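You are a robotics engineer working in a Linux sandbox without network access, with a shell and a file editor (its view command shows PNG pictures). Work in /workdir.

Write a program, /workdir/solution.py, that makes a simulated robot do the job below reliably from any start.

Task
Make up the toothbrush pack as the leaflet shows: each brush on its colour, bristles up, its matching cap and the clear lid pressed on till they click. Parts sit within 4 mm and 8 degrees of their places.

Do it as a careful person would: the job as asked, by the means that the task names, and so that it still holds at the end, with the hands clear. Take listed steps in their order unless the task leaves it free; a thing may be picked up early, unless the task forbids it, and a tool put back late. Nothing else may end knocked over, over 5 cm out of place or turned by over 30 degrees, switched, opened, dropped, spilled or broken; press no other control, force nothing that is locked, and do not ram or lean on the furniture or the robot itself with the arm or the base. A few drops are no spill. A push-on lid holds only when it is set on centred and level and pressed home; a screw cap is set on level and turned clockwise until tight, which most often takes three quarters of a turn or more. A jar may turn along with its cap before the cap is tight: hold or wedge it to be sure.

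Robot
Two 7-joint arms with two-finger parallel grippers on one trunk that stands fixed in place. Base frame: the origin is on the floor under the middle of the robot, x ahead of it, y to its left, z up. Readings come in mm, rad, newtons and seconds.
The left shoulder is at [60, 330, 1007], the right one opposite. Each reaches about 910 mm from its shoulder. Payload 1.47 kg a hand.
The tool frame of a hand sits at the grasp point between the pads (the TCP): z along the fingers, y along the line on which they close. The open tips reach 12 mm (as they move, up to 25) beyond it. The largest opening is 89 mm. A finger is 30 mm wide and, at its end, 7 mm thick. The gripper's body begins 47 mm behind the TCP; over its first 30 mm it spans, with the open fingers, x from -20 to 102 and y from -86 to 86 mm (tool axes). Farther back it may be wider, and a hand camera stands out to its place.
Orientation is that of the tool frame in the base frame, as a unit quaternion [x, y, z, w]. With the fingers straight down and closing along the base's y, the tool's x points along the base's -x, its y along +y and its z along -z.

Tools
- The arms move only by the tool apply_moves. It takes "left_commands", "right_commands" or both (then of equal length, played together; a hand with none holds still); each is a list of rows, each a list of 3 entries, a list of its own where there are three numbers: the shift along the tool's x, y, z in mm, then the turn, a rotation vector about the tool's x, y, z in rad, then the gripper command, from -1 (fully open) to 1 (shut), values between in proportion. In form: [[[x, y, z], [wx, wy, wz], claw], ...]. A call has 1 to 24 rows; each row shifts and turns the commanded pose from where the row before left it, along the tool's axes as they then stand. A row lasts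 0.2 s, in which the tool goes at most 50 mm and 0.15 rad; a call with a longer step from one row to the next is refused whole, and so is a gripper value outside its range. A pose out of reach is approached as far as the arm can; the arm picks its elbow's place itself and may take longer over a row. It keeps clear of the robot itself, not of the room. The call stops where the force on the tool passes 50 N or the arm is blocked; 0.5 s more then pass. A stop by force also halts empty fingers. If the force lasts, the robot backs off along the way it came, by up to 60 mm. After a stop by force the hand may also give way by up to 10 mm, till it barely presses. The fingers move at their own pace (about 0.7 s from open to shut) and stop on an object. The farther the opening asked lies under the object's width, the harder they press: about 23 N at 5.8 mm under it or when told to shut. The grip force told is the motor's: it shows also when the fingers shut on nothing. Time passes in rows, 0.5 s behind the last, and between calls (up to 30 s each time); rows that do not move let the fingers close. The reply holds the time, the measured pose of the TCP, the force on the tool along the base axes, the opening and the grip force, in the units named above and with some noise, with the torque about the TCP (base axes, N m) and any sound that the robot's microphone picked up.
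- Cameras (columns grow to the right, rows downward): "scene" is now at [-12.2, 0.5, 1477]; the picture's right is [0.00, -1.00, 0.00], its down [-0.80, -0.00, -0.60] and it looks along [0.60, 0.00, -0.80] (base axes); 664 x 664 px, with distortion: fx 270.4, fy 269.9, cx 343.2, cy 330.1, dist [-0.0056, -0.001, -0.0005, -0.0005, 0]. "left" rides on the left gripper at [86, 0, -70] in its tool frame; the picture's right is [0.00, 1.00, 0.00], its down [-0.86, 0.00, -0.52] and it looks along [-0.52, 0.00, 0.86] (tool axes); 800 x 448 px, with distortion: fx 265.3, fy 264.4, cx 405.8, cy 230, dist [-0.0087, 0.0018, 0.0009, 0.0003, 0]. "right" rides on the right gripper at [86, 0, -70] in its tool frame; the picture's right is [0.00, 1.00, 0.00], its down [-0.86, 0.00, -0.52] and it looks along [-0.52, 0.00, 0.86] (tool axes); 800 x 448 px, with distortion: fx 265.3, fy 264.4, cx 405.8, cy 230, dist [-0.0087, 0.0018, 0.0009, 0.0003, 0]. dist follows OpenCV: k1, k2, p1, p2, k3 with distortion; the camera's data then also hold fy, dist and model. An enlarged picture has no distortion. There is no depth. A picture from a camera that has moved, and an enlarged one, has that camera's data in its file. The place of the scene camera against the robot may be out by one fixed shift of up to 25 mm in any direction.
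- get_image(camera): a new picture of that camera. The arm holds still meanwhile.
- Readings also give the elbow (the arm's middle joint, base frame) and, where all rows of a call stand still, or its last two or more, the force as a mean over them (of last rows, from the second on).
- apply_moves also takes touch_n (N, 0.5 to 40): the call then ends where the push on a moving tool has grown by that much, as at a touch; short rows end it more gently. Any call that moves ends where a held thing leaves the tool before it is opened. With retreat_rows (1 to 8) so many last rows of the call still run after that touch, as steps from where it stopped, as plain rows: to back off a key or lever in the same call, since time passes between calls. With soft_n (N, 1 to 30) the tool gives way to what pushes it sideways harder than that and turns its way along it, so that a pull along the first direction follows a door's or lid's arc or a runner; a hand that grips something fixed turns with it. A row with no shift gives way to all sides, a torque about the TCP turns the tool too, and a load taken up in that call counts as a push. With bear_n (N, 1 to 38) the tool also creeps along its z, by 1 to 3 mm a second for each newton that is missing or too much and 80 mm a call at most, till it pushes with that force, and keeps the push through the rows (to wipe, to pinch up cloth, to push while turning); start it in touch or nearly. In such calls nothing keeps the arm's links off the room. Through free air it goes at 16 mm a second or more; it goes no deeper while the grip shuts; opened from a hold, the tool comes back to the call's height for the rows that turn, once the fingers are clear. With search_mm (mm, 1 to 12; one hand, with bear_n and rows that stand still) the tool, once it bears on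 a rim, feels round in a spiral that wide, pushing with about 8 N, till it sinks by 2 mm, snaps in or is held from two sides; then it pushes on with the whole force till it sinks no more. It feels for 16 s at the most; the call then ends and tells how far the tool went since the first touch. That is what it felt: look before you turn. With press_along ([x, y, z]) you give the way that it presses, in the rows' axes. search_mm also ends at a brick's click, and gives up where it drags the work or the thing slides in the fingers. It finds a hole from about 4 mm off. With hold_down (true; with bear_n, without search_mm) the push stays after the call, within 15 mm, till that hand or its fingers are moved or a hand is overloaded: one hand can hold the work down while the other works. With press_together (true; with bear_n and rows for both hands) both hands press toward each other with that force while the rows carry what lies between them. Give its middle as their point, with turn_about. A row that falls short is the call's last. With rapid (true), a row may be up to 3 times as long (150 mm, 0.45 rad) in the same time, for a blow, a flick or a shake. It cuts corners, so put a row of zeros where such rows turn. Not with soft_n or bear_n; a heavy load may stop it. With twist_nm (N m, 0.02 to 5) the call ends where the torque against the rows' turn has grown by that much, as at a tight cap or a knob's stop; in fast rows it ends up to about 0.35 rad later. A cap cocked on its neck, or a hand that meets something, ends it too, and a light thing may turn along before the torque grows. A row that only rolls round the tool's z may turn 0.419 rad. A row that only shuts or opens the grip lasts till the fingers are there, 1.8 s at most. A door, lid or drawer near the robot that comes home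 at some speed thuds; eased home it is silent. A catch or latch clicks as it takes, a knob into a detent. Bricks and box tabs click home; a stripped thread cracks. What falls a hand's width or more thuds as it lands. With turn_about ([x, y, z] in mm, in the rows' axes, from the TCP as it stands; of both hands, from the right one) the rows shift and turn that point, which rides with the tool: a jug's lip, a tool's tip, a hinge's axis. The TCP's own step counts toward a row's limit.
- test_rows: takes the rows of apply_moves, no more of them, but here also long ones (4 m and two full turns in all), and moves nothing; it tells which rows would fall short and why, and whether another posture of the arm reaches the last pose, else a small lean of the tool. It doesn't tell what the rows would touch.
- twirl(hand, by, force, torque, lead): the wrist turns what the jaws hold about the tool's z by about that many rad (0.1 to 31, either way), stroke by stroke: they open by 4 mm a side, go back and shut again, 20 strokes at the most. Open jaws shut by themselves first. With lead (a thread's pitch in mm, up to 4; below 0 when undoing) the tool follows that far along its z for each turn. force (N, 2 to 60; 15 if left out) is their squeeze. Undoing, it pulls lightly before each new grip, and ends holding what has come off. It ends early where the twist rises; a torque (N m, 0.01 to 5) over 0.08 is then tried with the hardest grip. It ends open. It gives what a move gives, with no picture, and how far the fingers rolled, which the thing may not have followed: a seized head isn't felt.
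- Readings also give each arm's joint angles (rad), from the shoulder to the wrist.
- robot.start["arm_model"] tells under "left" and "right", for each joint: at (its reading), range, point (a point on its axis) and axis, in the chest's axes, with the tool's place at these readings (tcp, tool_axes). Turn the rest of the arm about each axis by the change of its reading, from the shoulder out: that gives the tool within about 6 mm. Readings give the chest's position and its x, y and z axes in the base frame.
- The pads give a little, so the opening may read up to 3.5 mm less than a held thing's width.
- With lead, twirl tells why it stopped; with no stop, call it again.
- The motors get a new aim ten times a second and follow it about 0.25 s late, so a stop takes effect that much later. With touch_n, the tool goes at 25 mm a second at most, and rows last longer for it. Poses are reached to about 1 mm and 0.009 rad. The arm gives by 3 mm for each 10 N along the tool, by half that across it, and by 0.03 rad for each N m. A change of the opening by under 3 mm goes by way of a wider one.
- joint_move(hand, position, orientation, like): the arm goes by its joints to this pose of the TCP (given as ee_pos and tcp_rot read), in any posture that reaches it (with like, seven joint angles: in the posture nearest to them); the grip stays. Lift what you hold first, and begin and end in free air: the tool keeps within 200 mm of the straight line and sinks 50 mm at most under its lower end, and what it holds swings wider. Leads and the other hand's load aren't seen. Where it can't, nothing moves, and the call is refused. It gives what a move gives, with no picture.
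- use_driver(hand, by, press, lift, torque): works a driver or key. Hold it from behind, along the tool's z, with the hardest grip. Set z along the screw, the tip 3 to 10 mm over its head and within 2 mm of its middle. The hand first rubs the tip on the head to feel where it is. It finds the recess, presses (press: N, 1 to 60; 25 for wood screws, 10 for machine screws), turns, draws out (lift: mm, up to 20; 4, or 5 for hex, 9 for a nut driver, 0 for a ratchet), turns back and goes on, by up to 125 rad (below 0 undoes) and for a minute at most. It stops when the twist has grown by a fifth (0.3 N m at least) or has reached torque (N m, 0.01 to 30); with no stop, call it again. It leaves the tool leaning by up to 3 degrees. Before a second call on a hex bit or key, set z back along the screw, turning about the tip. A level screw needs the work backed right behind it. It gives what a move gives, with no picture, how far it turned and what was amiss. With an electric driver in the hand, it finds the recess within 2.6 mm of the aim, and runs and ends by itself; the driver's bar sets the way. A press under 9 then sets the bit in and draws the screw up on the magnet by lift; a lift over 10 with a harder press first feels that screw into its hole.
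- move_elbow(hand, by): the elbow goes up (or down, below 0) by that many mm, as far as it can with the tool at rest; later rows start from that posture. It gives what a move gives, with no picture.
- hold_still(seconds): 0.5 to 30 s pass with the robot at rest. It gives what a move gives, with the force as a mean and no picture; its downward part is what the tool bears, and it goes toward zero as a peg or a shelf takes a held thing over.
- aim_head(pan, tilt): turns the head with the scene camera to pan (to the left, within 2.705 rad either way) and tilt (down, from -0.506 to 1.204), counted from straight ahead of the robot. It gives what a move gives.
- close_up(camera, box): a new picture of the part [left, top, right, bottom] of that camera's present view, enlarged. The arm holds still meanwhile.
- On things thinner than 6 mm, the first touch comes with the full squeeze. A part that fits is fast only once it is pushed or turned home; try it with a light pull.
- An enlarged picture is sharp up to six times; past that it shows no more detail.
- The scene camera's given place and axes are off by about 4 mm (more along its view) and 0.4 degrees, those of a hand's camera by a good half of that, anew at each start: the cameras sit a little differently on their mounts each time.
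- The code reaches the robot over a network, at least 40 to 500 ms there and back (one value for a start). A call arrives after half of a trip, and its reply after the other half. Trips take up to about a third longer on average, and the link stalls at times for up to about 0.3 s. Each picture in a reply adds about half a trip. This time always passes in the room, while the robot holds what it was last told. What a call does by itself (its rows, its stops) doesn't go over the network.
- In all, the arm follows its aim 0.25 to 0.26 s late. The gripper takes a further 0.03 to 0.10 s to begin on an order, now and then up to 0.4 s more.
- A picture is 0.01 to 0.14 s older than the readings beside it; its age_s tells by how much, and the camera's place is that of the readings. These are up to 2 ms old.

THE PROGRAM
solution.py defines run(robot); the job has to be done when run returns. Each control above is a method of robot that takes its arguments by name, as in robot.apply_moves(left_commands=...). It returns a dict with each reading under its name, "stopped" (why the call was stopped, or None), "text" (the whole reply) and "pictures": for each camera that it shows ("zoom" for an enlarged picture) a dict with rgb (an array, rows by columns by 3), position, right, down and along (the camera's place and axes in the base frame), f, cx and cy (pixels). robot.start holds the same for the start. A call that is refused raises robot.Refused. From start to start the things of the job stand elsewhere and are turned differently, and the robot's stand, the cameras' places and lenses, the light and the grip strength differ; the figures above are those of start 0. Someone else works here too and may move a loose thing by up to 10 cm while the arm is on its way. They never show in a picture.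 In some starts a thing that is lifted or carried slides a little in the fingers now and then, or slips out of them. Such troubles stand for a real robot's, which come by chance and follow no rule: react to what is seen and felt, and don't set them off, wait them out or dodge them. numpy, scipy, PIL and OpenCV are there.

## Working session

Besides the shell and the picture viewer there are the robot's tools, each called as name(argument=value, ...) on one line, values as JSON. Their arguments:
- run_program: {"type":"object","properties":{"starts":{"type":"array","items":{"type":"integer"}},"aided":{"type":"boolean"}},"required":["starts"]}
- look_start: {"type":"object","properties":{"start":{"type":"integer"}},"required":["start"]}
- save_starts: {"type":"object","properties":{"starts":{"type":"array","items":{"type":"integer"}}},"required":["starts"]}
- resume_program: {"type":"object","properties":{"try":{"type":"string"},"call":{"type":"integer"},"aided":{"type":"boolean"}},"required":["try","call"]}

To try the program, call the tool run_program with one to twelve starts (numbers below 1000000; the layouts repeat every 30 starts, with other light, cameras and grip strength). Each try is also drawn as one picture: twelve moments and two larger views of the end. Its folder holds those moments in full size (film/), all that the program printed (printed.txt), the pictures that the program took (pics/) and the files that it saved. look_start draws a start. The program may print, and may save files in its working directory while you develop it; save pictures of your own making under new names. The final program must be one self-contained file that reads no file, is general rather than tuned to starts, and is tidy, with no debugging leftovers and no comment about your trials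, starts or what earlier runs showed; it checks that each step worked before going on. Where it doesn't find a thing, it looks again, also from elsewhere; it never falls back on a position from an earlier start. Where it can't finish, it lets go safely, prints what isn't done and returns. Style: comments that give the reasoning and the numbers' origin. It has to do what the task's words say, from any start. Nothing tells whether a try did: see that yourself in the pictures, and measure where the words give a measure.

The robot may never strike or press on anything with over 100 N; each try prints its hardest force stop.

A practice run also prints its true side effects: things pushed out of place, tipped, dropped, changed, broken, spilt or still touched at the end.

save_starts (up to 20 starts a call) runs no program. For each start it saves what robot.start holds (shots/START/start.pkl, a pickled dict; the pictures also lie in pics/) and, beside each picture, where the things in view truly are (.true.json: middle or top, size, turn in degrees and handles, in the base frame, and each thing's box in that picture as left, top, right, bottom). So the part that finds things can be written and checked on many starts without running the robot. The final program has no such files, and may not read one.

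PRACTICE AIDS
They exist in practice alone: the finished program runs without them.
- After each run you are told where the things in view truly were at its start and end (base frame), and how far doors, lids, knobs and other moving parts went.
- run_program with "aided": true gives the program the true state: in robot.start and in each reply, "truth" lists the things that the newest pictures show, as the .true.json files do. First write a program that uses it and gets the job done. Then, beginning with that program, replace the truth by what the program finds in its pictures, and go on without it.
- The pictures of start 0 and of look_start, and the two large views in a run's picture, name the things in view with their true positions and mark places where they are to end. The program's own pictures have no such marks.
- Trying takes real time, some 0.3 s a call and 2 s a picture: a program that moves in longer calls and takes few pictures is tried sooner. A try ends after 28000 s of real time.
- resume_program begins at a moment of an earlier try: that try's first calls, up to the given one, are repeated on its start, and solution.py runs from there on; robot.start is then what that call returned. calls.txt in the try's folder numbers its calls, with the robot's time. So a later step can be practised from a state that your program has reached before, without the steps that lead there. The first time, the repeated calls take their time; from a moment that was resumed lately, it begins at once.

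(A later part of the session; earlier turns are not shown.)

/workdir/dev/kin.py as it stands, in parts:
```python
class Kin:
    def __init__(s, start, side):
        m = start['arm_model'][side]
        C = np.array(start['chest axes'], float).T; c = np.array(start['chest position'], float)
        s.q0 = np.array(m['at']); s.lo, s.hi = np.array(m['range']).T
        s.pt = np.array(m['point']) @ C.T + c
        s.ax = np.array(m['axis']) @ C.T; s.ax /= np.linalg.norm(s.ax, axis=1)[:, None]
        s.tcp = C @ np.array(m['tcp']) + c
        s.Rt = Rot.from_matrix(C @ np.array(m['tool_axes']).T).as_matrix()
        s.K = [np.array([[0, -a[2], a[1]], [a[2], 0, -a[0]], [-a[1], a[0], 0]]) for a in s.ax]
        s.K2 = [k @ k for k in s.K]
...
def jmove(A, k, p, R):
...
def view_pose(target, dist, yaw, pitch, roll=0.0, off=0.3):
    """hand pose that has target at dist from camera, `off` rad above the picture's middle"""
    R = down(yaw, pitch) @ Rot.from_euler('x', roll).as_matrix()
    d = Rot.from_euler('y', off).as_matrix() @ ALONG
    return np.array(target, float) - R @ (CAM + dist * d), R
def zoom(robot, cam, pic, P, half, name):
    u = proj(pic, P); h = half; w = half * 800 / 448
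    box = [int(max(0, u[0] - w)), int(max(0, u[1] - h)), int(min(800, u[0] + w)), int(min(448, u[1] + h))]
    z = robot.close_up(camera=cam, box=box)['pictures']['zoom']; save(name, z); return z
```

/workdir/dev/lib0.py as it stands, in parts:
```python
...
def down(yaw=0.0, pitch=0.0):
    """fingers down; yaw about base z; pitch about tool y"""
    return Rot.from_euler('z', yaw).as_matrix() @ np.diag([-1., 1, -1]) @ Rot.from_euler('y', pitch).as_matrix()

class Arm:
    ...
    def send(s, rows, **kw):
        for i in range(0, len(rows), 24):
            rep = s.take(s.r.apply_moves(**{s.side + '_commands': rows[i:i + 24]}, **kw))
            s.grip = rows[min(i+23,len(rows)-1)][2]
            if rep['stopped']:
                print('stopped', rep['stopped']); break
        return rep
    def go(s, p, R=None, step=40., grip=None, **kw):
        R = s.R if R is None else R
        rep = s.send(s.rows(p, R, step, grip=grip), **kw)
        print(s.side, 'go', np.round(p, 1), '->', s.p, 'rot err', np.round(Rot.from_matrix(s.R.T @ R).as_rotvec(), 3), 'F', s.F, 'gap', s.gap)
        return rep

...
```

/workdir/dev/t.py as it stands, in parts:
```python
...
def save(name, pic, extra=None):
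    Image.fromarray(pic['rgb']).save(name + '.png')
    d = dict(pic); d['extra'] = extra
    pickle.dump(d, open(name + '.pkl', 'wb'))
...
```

View /workdir/m1.png

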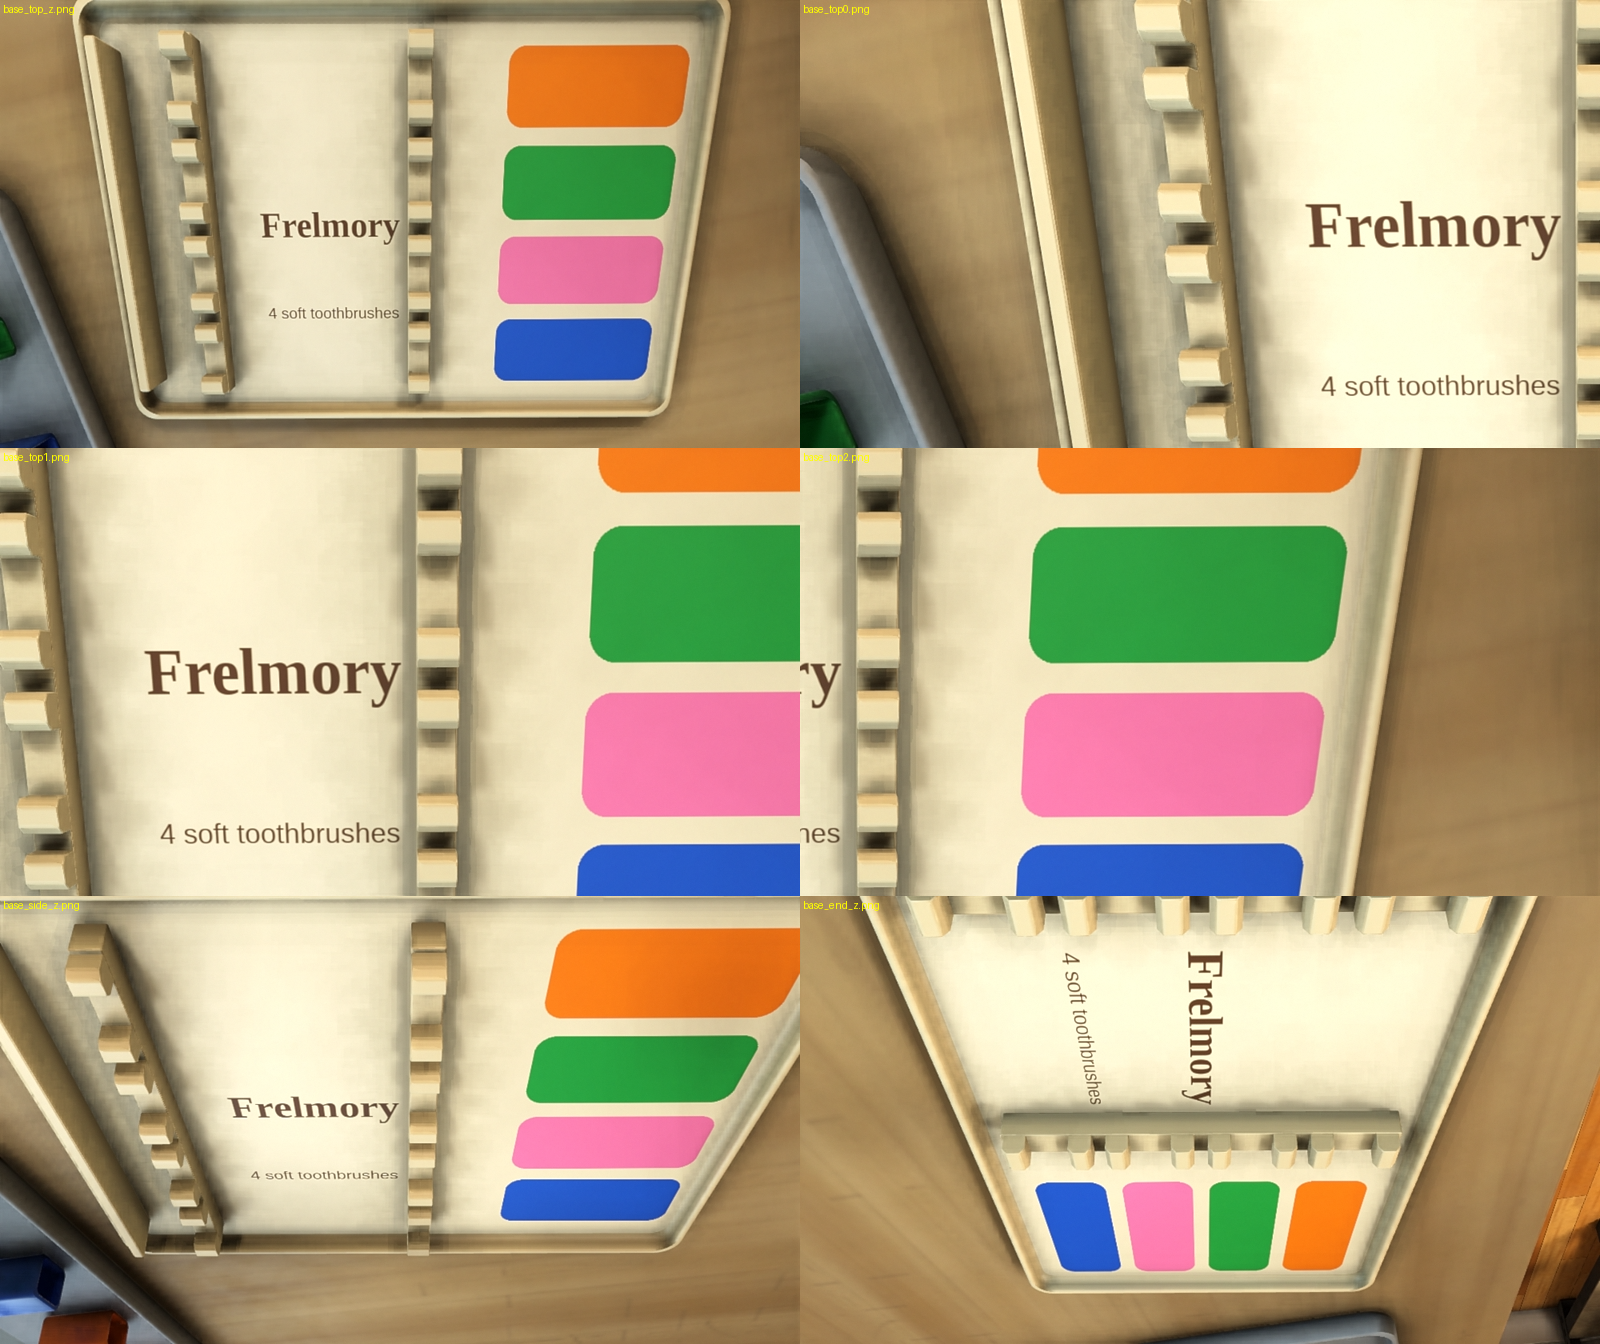

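View /workdir/m2.png

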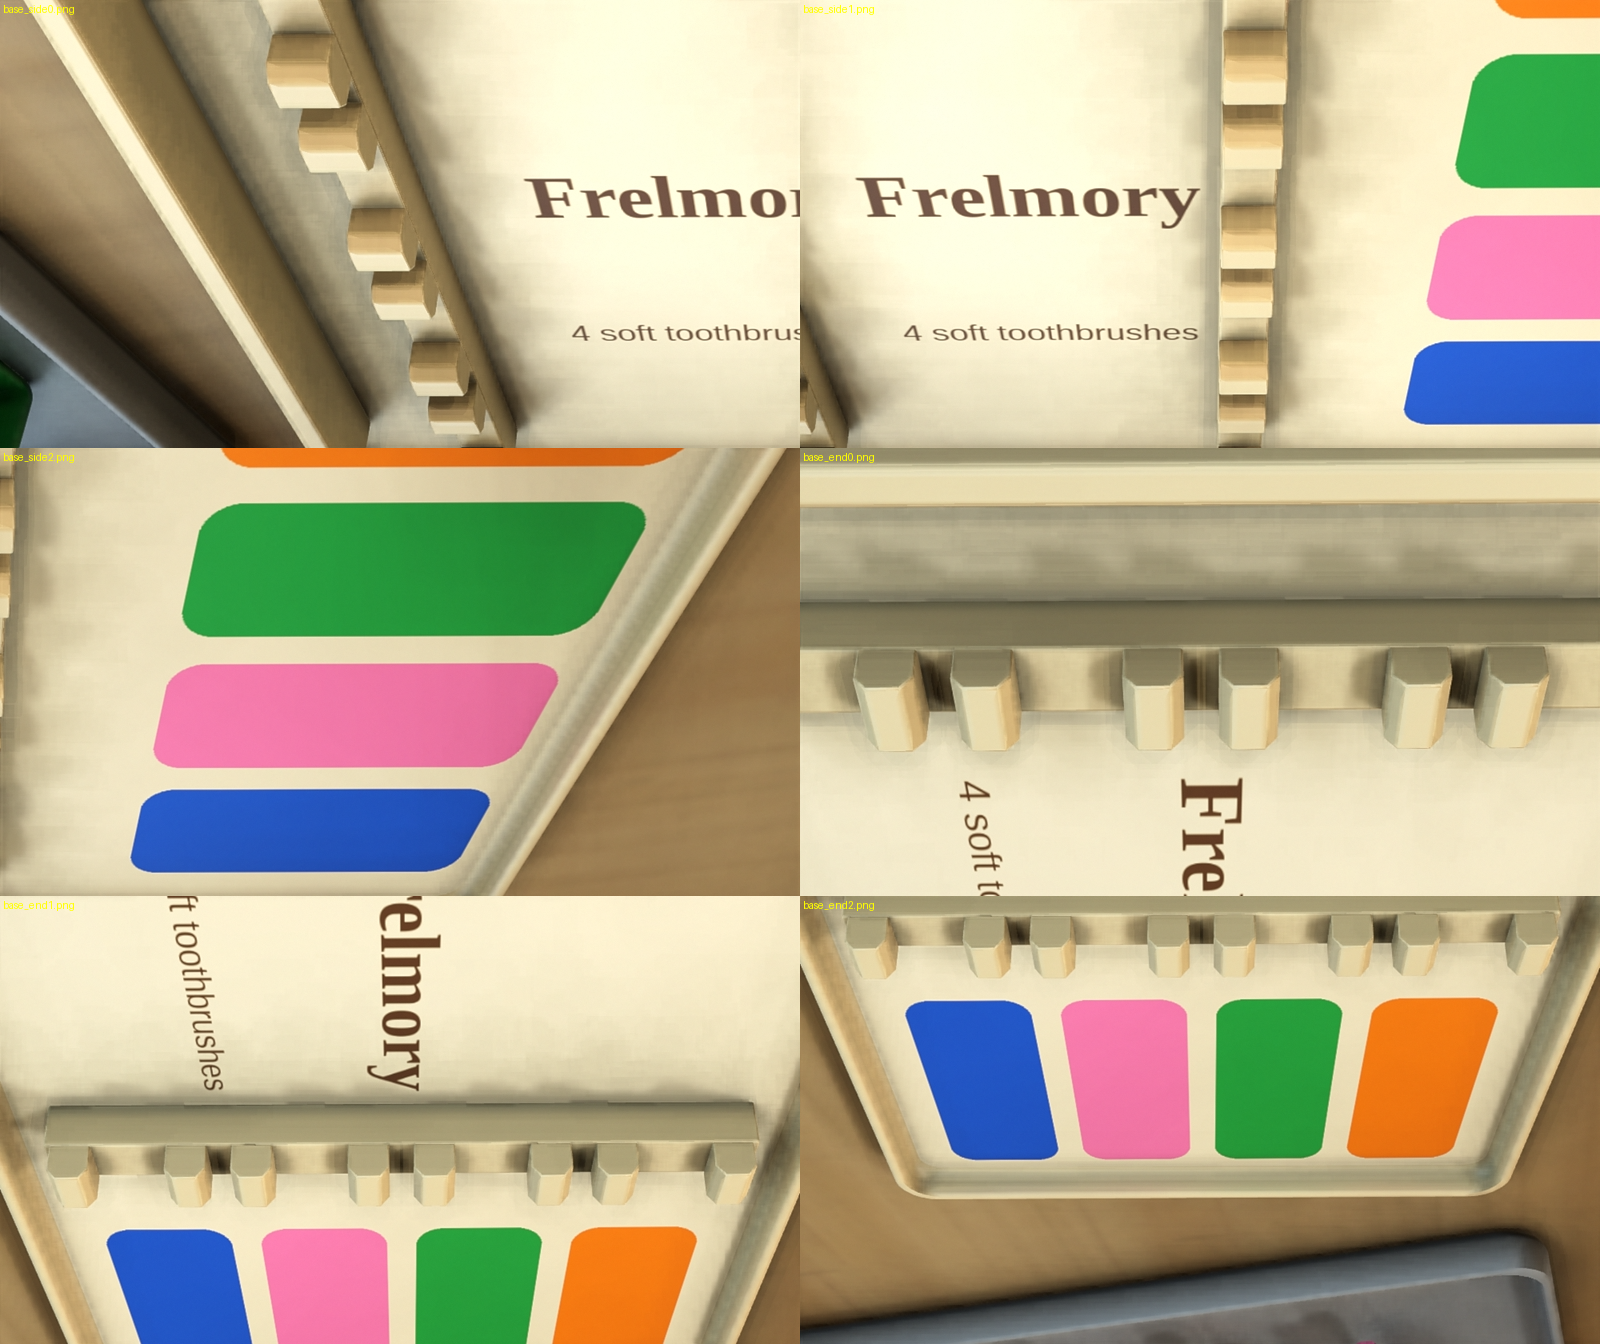

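View /workdir/m3.png

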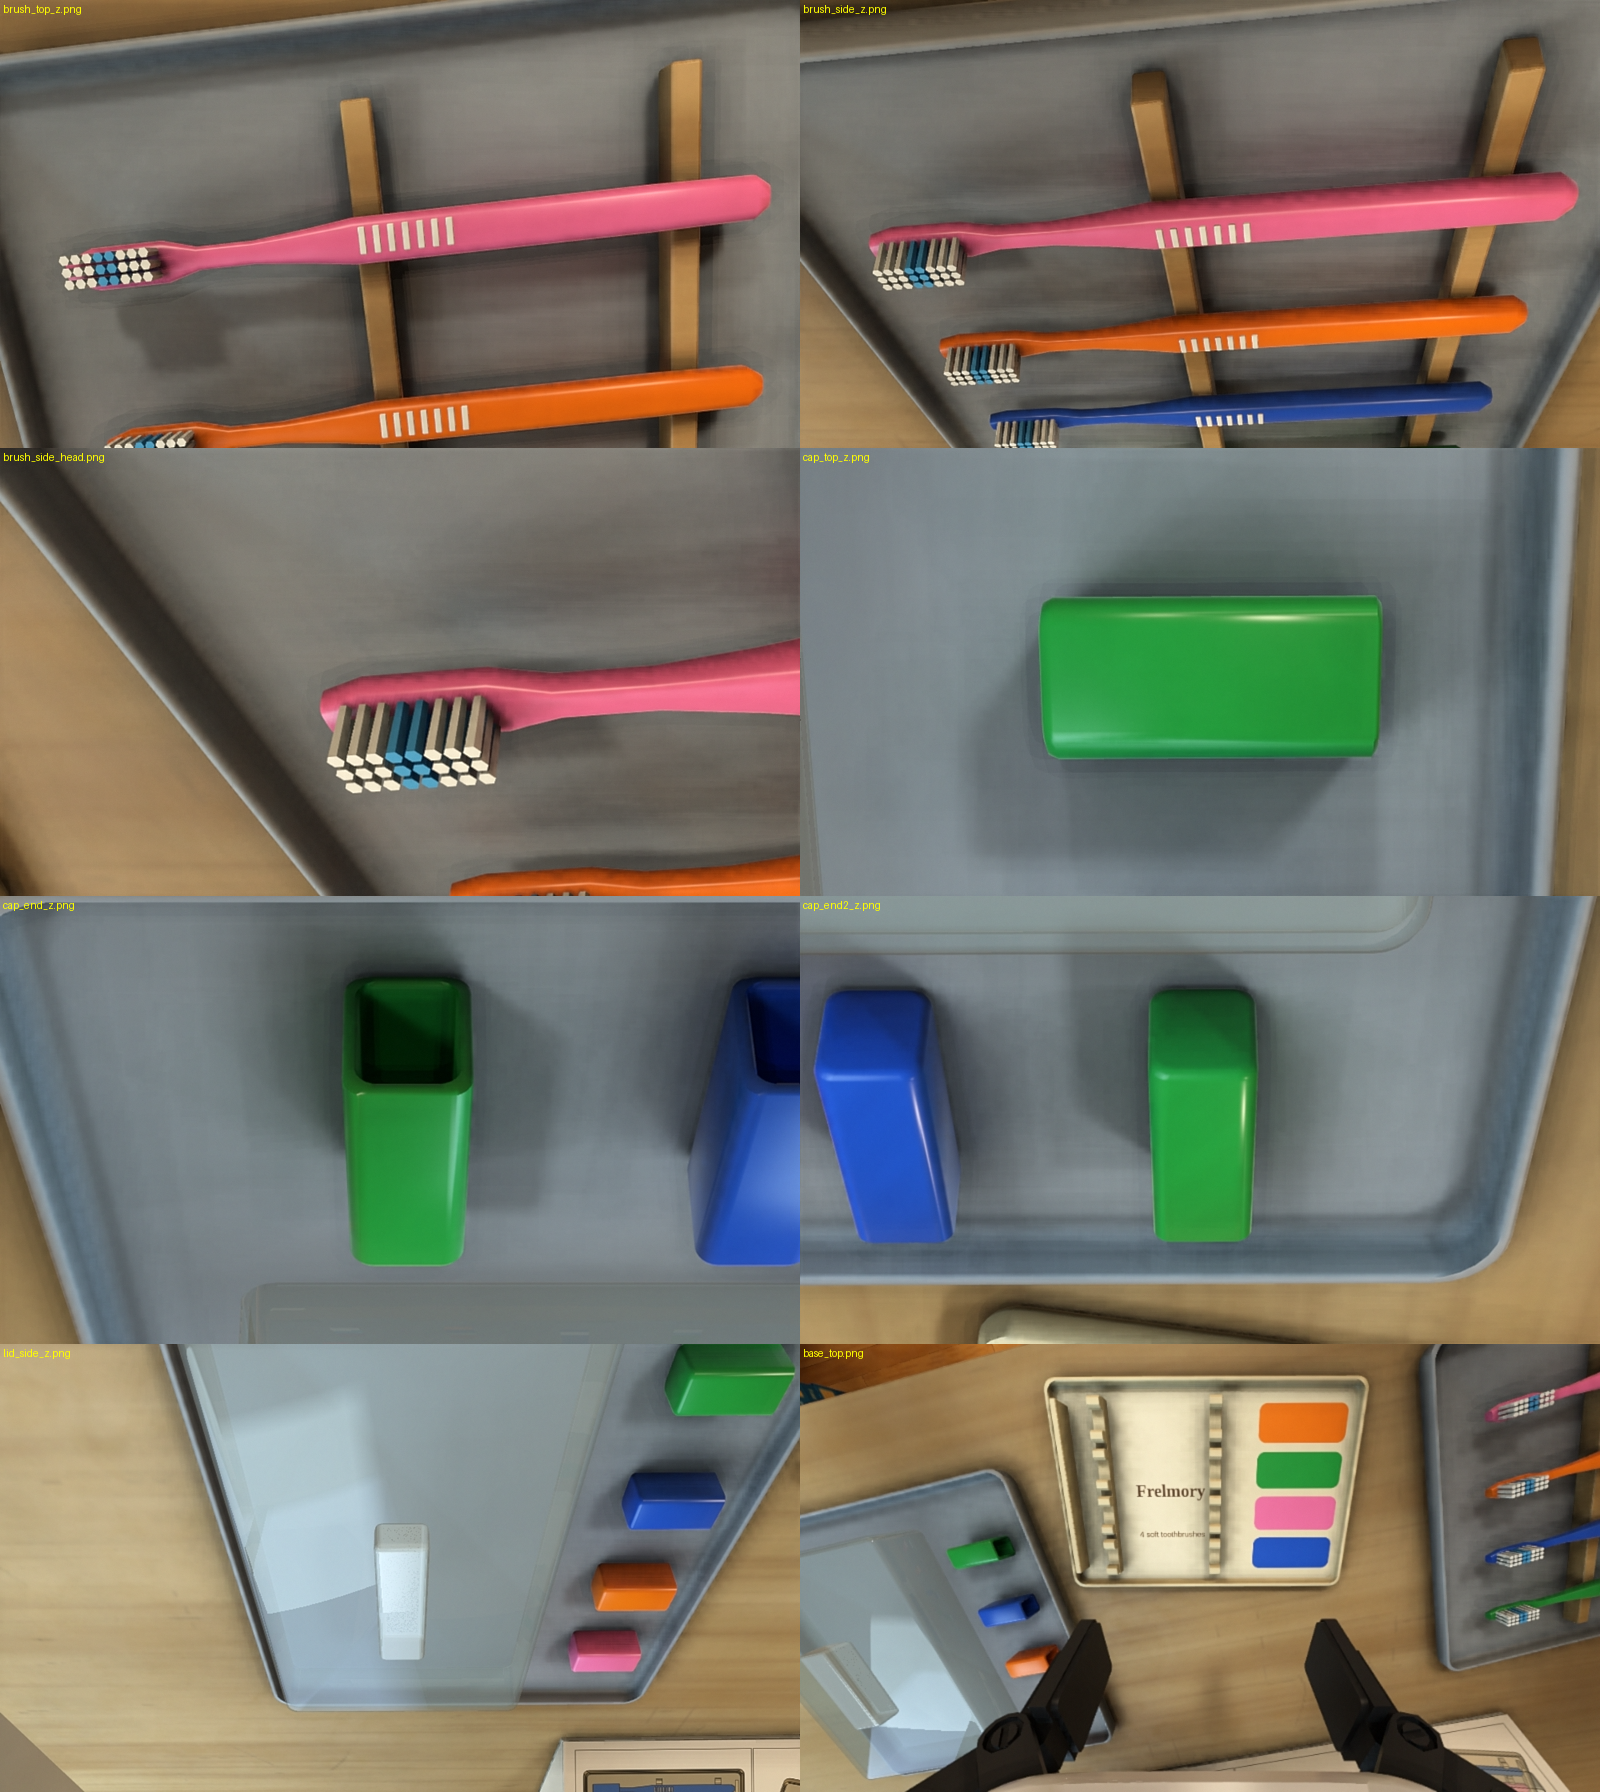

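```bash
cd /workdir; cat > dev/tools.py <<'EOF'
import numpy as np, pickle, cv2
from scipy.spatial.transform import Rotation as Rot
from scipy.optimize import least_squares
from PIL import Image, ImageDraw
np.set_printoptions(precision=2, suppress=True, linewidth=160)
def load(f): return pickle.load(open(f, 'rb'))
def camR(p):
    return Rot.from_matrix(np.array([p['right'], p['down'], p['along']]).T).as_matrix()
def corrected(p, c):
    q = dict(p); R = camR(p)
    q['position'] = p['position'] + R @ c[:3]
    R = R @ Rot.from_rotvec(c[3:6]).as_matrix()
    q['right'], q['down'], q['along'] = R.T
    return q
def proj(p, P):
    d = (np.asarray(P, float) - p['position']) @ camR(p)
    x, y = d[..., 0] / d[..., 2], d[..., 1] / d[..., 2]
    if p.get('dist') is not None:
        k1, k2, p1, p2, k3 = p['dist']; r2 = x * x + y * y; k = 1 + k1 * r2 + k2 * r2 * r2
        x, y = x * k + 2 * p1 * x * y + p2 * (r2 + 2 * x * x), y * k + p1 * (r2 + 2 * y * y) + 2 * p2 * x * y
    return np.stack([p['cx'] + p['f'] * x, p['cy'] + p.get('fy', p['f']) * y], -1)
def ray(p, uv):
    uv = np.asarray(uv, float)
    d = np.stack([(uv[..., 0] - p['cx']) / p['f'], (uv[..., 1] - p['cy']) / p.get('fy', p['f']), np.ones(uv.shape[:-1])], -1)
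    return d @ camR(p).T
def hit(p, uv, z):
    d = ray(p, uv); return p['position'] + d * ((z - p['position'][2]) / d[..., 2])[..., None]
def ortho(p, o, ex, ey, xr, yr, s=4, grid=10):
    xs = np.arange(xr[0], xr[1], 1 / s); ys = np.arange(yr[1], yr[0], -1 / s)
    X, Y = np.meshgrid(xs, ys)
    uv = proj(p, o + X[..., None] * ex + Y[..., None] * ey).astype(np.float32)
    im = cv2.remap(p['rgb'], uv[..., 0], uv[..., 1], cv2.INTER_LINEAR)
    if grid:
        for x in range(int(np.ceil(xr[0] / grid) * grid), int(xr[1]), grid):
            u = int(round((x - xr[0]) * s)); im[::3, u] = (255, 0, 0) if x == 0 else (0, 0, 0)
            cv2.putText(im, str(x), (u + 1, 10), 0, 0.33, (0, 0, 255), 1)
        for y in range(int(np.floor(yr[1] / grid) * grid), int(yr[0]), -grid):
            v = int(round((yr[1] - y) * s)); im[v, ::3] = (255, 0, 0) if y == 0 else (0, 0, 0)
            cv2.putText(im, str(y), (1, v + 10), 0, 0.33, (0, 0, 255), 1)
    return im
EOF
cat > dev/m1.py <<'EOF'
import sys; sys.path.insert(0,'dev')
from tools import *
D='runs/004_start21/'
views=[load(D+n+'.pkl') for n in ['base_top_z','base_side_z','base_end_z','base_top2','base_side2','base_end2']]
yaw0=np.radians(78)
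def rr(L,W,r,n=12):
    pts=[];nr=[]
    for t in np.linspace(-L/2+r,L/2-r,n):
        for s in(-1,1): pts.append((t,s*W/2)); nr.append((0,s))
    for t in np.linspace(-W/2+r,W/2-r,n//2):
        for s in(-1,1): pts.append((s*L/2,t)); nr.append((s,0))
    return np.array(pts),np.array(nr,float)
def model(x):
    cx,L,W,pitch=x[10:14]
    p,n=rr(L,W,6)
    P=np.vstack([p+[cx,(i-1.5)*pitch] for i in range(4)]); N=np.vstack([n]*4)
    R=Rot.from_euler('z',x[9]).as_matrix()
    return np.c_[P,np.zeros(len(P))]@R.T+x[6:9], np.c_[N,np.zeros(len(N))]@R.T
x=np.r_[np.zeros(6),601,-40,743,yaw0,68,54,26,32,0,0]
from scipy.ndimage import map_coordinates
for it,rng in enumerate([5,4,3,2,1,1]):
    obs=[]
    P,N=model(x)
    for v in views:
        vc=corrected(v,x[:6]); im=v['rgb'].astype(float)
        t=np.linspace(-rng,rng,81)
        uv=proj(vc,P[:,None]+t[None,:,None]*N[:,None])
        ok=((uv>1)&(uv<[798,446])).all((1,2))
        c=np.stack([map_coordinates(im[...,k],[uv[...,1],uv[...,0]],order=1) for k in range(3)],-1)
        sat=(c.max(-1)-c.min(-1))-0.5*c.min(-1)
        g=-np.gradient(sat,axis=1); g=np.clip(g-0.3*g.max(1,keepdims=True),0,None)
        tt=(g*t).sum(1)/(g.sum(1)+1e-9)
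        ok&=(sat[:,0]-sat[:,-1]>50)
        u=proj(vc,P+tt[:,None]*N); T=np.cross(N,[0,0,1]); d=proj(vc,P+tt[:,None]*N+0.1*T)-u; d/=np.linalg.norm(d,axis=1)[:,None]
        obs.append((ok,u,np.c_[-d[:,1],d[:,0]]))
    def res(x):
        P,N=model(x); r=[]
        for v,(ok,u,n) in zip(views,obs):
            r.append((((proj(corrected(v,x[:6]),P)-u+x[14:16])*n).sum(1))[ok])
        return np.r_[np.concatenate(r),x[:3]/3*.3,x[3:6]/.004*.3,(x[10]-68)*0.01,(x[6]-601),(x[7]+40)]
    s=least_squares(res,x,loss='soft_l1',x_scale='jac'); x=s.x
    print(x[:3],np.degrees(x[3:6]),x[6:9],np.degrees(x[9]),x[10:],np.std(s.fun),len(s.fun))
np.save('dev/cal21R.npy',x)
R=Rot.from_euler('z',x[9]).as_matrix()
vc=corrected(views[0],x[:6])
Image.fromarray(np.vstack([ortho(vc,np.r_[x[6:8],z],R[:,0],R[:,1],(-115,115),(-80,80),5) for z in (750,761)])).save('m1.png')
EOF
python3 dev/m1.py
```

```text
[-0.6   0.72 -4.37] [-0.32 -0.12  0.07] [602.44 -40.18 744.75] 78.13054747258059 [67.57 61.8  25.31 31.34 -0.34 -0.4 ] 1.3915022193918916 675
[-0.84  1.27 -5.29] [-0.26 -0.07  0.06] [602.43 -40.17 744.73] 78.16754388415713 [67.84 62.15 25.34 31.45 -0.27 -0.43] 0.28064664336151174 788
[-0.84  1.28 -5.35] [-0.26 -0.07  0.06] [602.43 -40.17 744.73] 78.16590854585255 [67.86 62.17 25.35 31.46 -0.26 -0.42] 0.2813602749976611 789
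[-0.83  1.32 -5.45] [-0.26 -0.07  0.06] [602.43 -40.17 744.73] 78.16275603721952 [67.9  62.21 25.36 31.48 -0.26 -0.41] 0.2807375341155014 802
[-0.85  1.35 -5.33] [-0.25 -0.07  0.06] [602.42 -40.17 744.72] 78.16213339905966 [67.87 62.19 25.35 31.46 -0.27 -0.36] 0.2720038612037572 802
[-0.85  1.35 -5.31] [-0.25 -0.07  0.06] [602.42 -40.17 744.72] 78.16313812236338 [67.86 62.18 25.35 31.46 -0.27 -0.35] 0.27162240483801464 802
```

View /workdir/m1.png

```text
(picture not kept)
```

```bash
cd /workdir; ls . dev runs; cat runs/004_start21/pics/0*zoom.json | head -c 600
```

```text
.:
all_scene.png
dev
m1.png
m2.png
m3.png
pics
runs
shots
solution.py
start0
truth_all.txt

dev:
cal21R.npy
kin.py
lib0.py
m1.py
mont.py
t.py
tools.py

runs:
003_start8
004_start21
{"position": [583.0, 240.4, 962.7], "right": [0.0034, 1.0, -0.0035], "down": [0.954, -0.0022, 0.2997], "along": [0.2997, -0.0044, -0.954], "f": 734.6, "cx": 402.4, "cy": 456.3, "age_s": 0.03}{"position": [411.1, 239.5, 915.0], "right": [0.0029, 1.0, -0.0027], "down": [0.4108, 0.0013, 0.9117], "along": [0.9117, -0.0038, -0.4108], "f": 840.0, "cx": 396.3, "cy": 486.1, "age_s": 0.015}{"position": [411.3, 239.8, 914.9], "right": [0.0027, 1.0, -0.0024], "down": [0.411, 0.0011, 0.9116], "along": [0.9116, -0.0034, -0.411], "f": 1543.9, "cx": 922.4, "cy": 705.3, "age_s": 0.014}{"position": [607.8, -21
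```

```bash
cd /workdir && cat dev/lib0.py dev/kin.py > solution.py; cat >> solution.py <<'EOF'

def run(robot):
    T = {t['name']: t for t in robot.start['truth']}
    R = Arm(robot, 'right'); L = Arm(robot, 'left')
    kR, kL = Kin(robot.start, 'right'), Kin(robot.start, 'left')
    b = np.array(T['toothbrush pack base']['centre']); by = np.radians(T['toothbrush pack base']['yaw'])
    br = np.array(T['pink toothbrush']['centre'])
    cp = np.array(T['green brush cap']['centre'])
    ld = np.array(T['pack lid']['centre'])
    ex = np.array([np.cos(by), np.sin(by), 0])
    def shot(A, k, name, target, dist, yaw, pitch, half, roll=0):
        p, Rm = view_pose(target, dist, yaw, pitch, roll)
        if p[2] < 815: print('low', name, p); return
        if not jmove(A, k, p, Rm): return
        rep = robot.hold_still(seconds=1)
        pic = robot.get_image(camera=A.side)['pictures'][A.side]; save(name, pic, (rep[A.side+'_ee_pos'], rep[A.side+'_tcp_rot']))
        zoom(robot, A.side, pic, target, half, name + '_z')
        return pic
    jmove(L, kL, [400, 450, 1000], down(0))
    shot(R, kR, 'v0', b, 170, -0.3, 0.1, 130)
    shot(R, kR, 'v1', b, 330, -0.3, -0.1, 75)
    shot(R, kR, 'v2', b, 230, -1.5, 0.0, 110)
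    shot(R, kR, 'v3', b, 230, -2.7, 0.45, 110)
    shot(R, kR, 'v4', b, 230, 1.5, -0.4, 110)
    shot(R, kR, 'v5', b, 180, 0.9, -0.1, 130)
    pic = shot(R, kR, 'l0', ld, 200, 0.5, 0.0, 160)
    zoom(robot, 'right', pic, ld + [0,0,20], 50, 'l0h')
    pic = shot(R, kR, 'l1', ld, 270, 1.57, -0.5, 110)
    zoom(robot, 'right', pic, ld + [0,0,20], 40, 'l1h')
    pic = shot(R, kR, 'l2', ld, 250, -1.57, 0.0, 130)
    zoom(robot, 'right', pic, ld + [0,0,20], 45, 'l2h')
    # finger reach against opening, on the table
    jmove(R, kR, [560, -160, 830], down(-0.5))
    for g in (-1, 0.2, 0.55, 0.73, 1):
        rep = R.send([[[0,0,0],[0,0,0],g]])
        save(f'fing{g}', robot.close_up(camera='right', box=[200, 150, 600, 374])['pictures']['zoom'], (R.p, R.R, R.gap))
        print('g', g, 'gap', R.gap)
    R.go([545, -135, 800], down(-0.5), grip=1)
    for g in (1, 0.6):
        R.send([[[0,0,0],[0,0,0],g]])
        rep = R.go([545, -135, 745], step=3, touch_n=3); print(rep['text'])
        R.go([545, -135, 785])
    # take the base by its middle rib, turn it and shift it
    R.go([545, -135, 830], grip=0.2)
    g = b + 5.5 * ex
    Rg = down(by - np.pi / 2)
    R.go([g[0], g[1], 830], Rg)
    R.go([g[0], g[1], 773], Rg, step=15)
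    rep = R.send([[[0,0,0],[0,0,0],1]]); print(rep['text'])
    rep = R.go([g[0], g[1], 785], Rg, step=5); 
    print(robot.hold_still(seconds=1)['text'])
    save('held', robot.get_image(camera='right')['pictures']['right'])
    R.go([g[0]+20, g[1]+70, 785], down(by - np.pi/2 - 1.2), step=15)
    rep = R.go([g[0]+20, g[1]+70, 770], step=3, touch_n=3); print(rep['text'])
    R.send([[[0,0,0],[0,0,0],0.2]])
    R.go(R.p + [0, 0, 100])
EOF
```

```text
(no output)
```

run_program(starts=[21], aided=true)

```text
start 21: the program ran to its end; ended at 86 s after 69 calls; force stops 0; side effects: none; picture: runs/005_start21/film.png
truly, at the start (base frame, mm): toothbrush pack base middle [601.0, -40.0, 750.0], turned 78.0 degrees; blue toothbrush middle [683.0, 250.0, 763.0], turned -174.0 degrees; pink toothbrush middle [583.0, 240.0, 763.0], turned -174.0 degrees; green toothbrush middle [733.0, 255.0, 763.0], turned -174.0 degrees; orange toothbrush middle [633.0, 245.0, 763.0], turned -174.0 degrees; blue brush cap middle [658.0, -217.0, 754.0], turned 180.0 degrees; pink brush cap middle [758.0, -217.0, 754.0], turned 180.0 degrees; green brush cap middle [608.0, -217.0, 754.0], turned 180.0 degrees; orange brush cap middle [708.0, -217.0, 754.0], turned 180.0 degrees; pack lid middle [683.0, -334.0, 769.0], turned 0.0 degrees; toothbrush tray middle [658.0, 246.0, 747.0], turned -84.0 degrees
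truly, at the end (base frame, mm): toothbrush pack base middle [617.0, 30.0, 750.0], turned 9.0 degrees; blue toothbrush middle [683.0, 250.0, 763.0], turned -174.0 degrees; pink toothbrush middle [583.0, 240.0, 763.0], turned -174.0 degrees; green toothbrush middle [733.0, 255.0, 763.0], turned -174.0 degrees; orange toothbrush middle [633.0, 245.0, 763.0], turned -174.0 degrees; blue brush cap middle [658.0, -217.0, 754.0], turned 180.0 degrees; pink brush cap middle [758.0, -217.0, 754.0], turned 180.0 degrees; green brush cap middle [608.0, -217.0, 754.0], turned 180.0 degrees; orange brush cap middle [708.0, -217.0, 754.0], turned 180.0 degrees; pack lid middle [683.0, -334.0, 769.0], turned 0.0 degrees; toothbrush tray middle [658.0, 246.0, 747.0], turned -84.0 degrees; toothbrush pack leaflet middle [968.0, -1.0, 873.0], turned -89.0 degrees; cap tray middle [683.0, -297.0, 747.0], turned -90.0 degrees
osition: [0.1, 0.0, 1007.1]
chest axes: [[1.0, 0.0, 0.0], [0.0, 1.0, 0.0], [0.0, 0.0, 1.0]]
head pan, tilt: [0.023, 0.665]
right go [602.1 -34.6 785. ] -> [602.9 -33.8 783.9] rot err [-0.001  0.008  0.001] F [ 0.  -0.3 -2. ] gap 7.9
clock: 78.5
left_ee_pos: [400.1, 449.6, 999.7]
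left_tcp_rot: [0.001, 1.0, -0.001, 0.001]
left_ft_force: [0.5, 0.2, -0.5]
left_mean force: [0.01, -0.02, -0.11]
left_wrist_torque: [0.02, -0.03, -0.03]
left_finger_gap: 88.6
left_grip_force: 0.1
left_joint angles: [-0.429, -0.393, 0.077, 2.33, 0.033, 1.201, 2.77]
left_elbow: [3.5, 297.5, 1296.8]
right_ee_pos: [603.0, -34.1, 784.4]
right_tcp_rot: [0.104, 0.995, -0.002, 0.004]
right_ft_force: [0.5, 0.3, -0.8]
right_mean force: [-0.03, 0.03, -1.23]
right_wrist_torque: [0.03, 0.04, 0.03]
right_finger_gap: 7.9
right_grip_force: 28.2
right_joint angles: [0.145, 0.77, 0.454, 1.555, -0.407, 0.908, -2.194]
right_elbow: [290.6, -274.8, 1184.6]
chest position: [0.1, 0.0, 1007.1]
chest axes: [[1.0, 0.0, 0.0], [0.0, 1.0, 0.0], [0.0, 0.0, 1.0]]
head pan, tilt: [0.023, 0.665]
right go [622.1  35.4 785. ] -> [623.2  35.1 785.7] rot err [-0.004 -0.002 -0.   ] F [ 0.6  0.1 -1.2] gap 7.9
stopped stopped in row 6 (right hand): the force on the tool changed by as much as was asked; the commanded pose now lies on the row's line, as far along as the tool got
right go [622.1  35.4 770. ] -> [622.1  36.5 772.4] rot err [0.003 0.    0.003] F [0.  0.3 0.3] gap 7.9
clock: 83.3
left_ee_pos: [400.1, 449.6, 999.7]
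left_tcp_rot: [0.001, 1.0, -0.001, 0.001]
left_ft_force: [0.4, 0.5, -0.2]
left_wrist_torque: [0.05, 0.03, 0.0]
left_finger_gap: 88.6
left_grip_force: 0.1
left_joint angles: [-0.429, -0.393, 0.077, 2.33, 0.033, 1.201, 2.77]
left_elbow: [3.5, 297.5, 1296.8]
right_ee_pos: [622.1, 36.5, 772.4]
right_tcp_rot: [0.647, 0.763, 0.0, -0.001]
right_ft_force: [0.0, 0.3, 0.3]
right_wrist_torque: [0.04, -0.14, -0.02]
right_finger_gap: 7.9
right_grip_force: 28.0
right_joint angles: [0.431, 0.941, 0.227, 1.216, -0.215, 1.007, -1.052]
right_elbow: [296.4, -207.1, 1137.3]
right joints allow a turn about the tool's z of: [4.538, -2.269]
chest position: [0.1, 0.0, 1007.1]
chest axes: [[1.0, 0.0, 0.0], [0.0, 1.0, 0.0], [0.0, 0.0, 1.0]]
head pan, tilt: [0.023, 0.665]
stopped in row 6 (right hand): the force on the tool changed by as much as was asked; the commanded pose now lies on the row's line, as far along as the tool got
right go [621.2  36.4 872.7] -> [619.9  35.9 872.6] rot err [0. 0. 0.] F [ 0.8  0.  -0.2] gap 35.5
```

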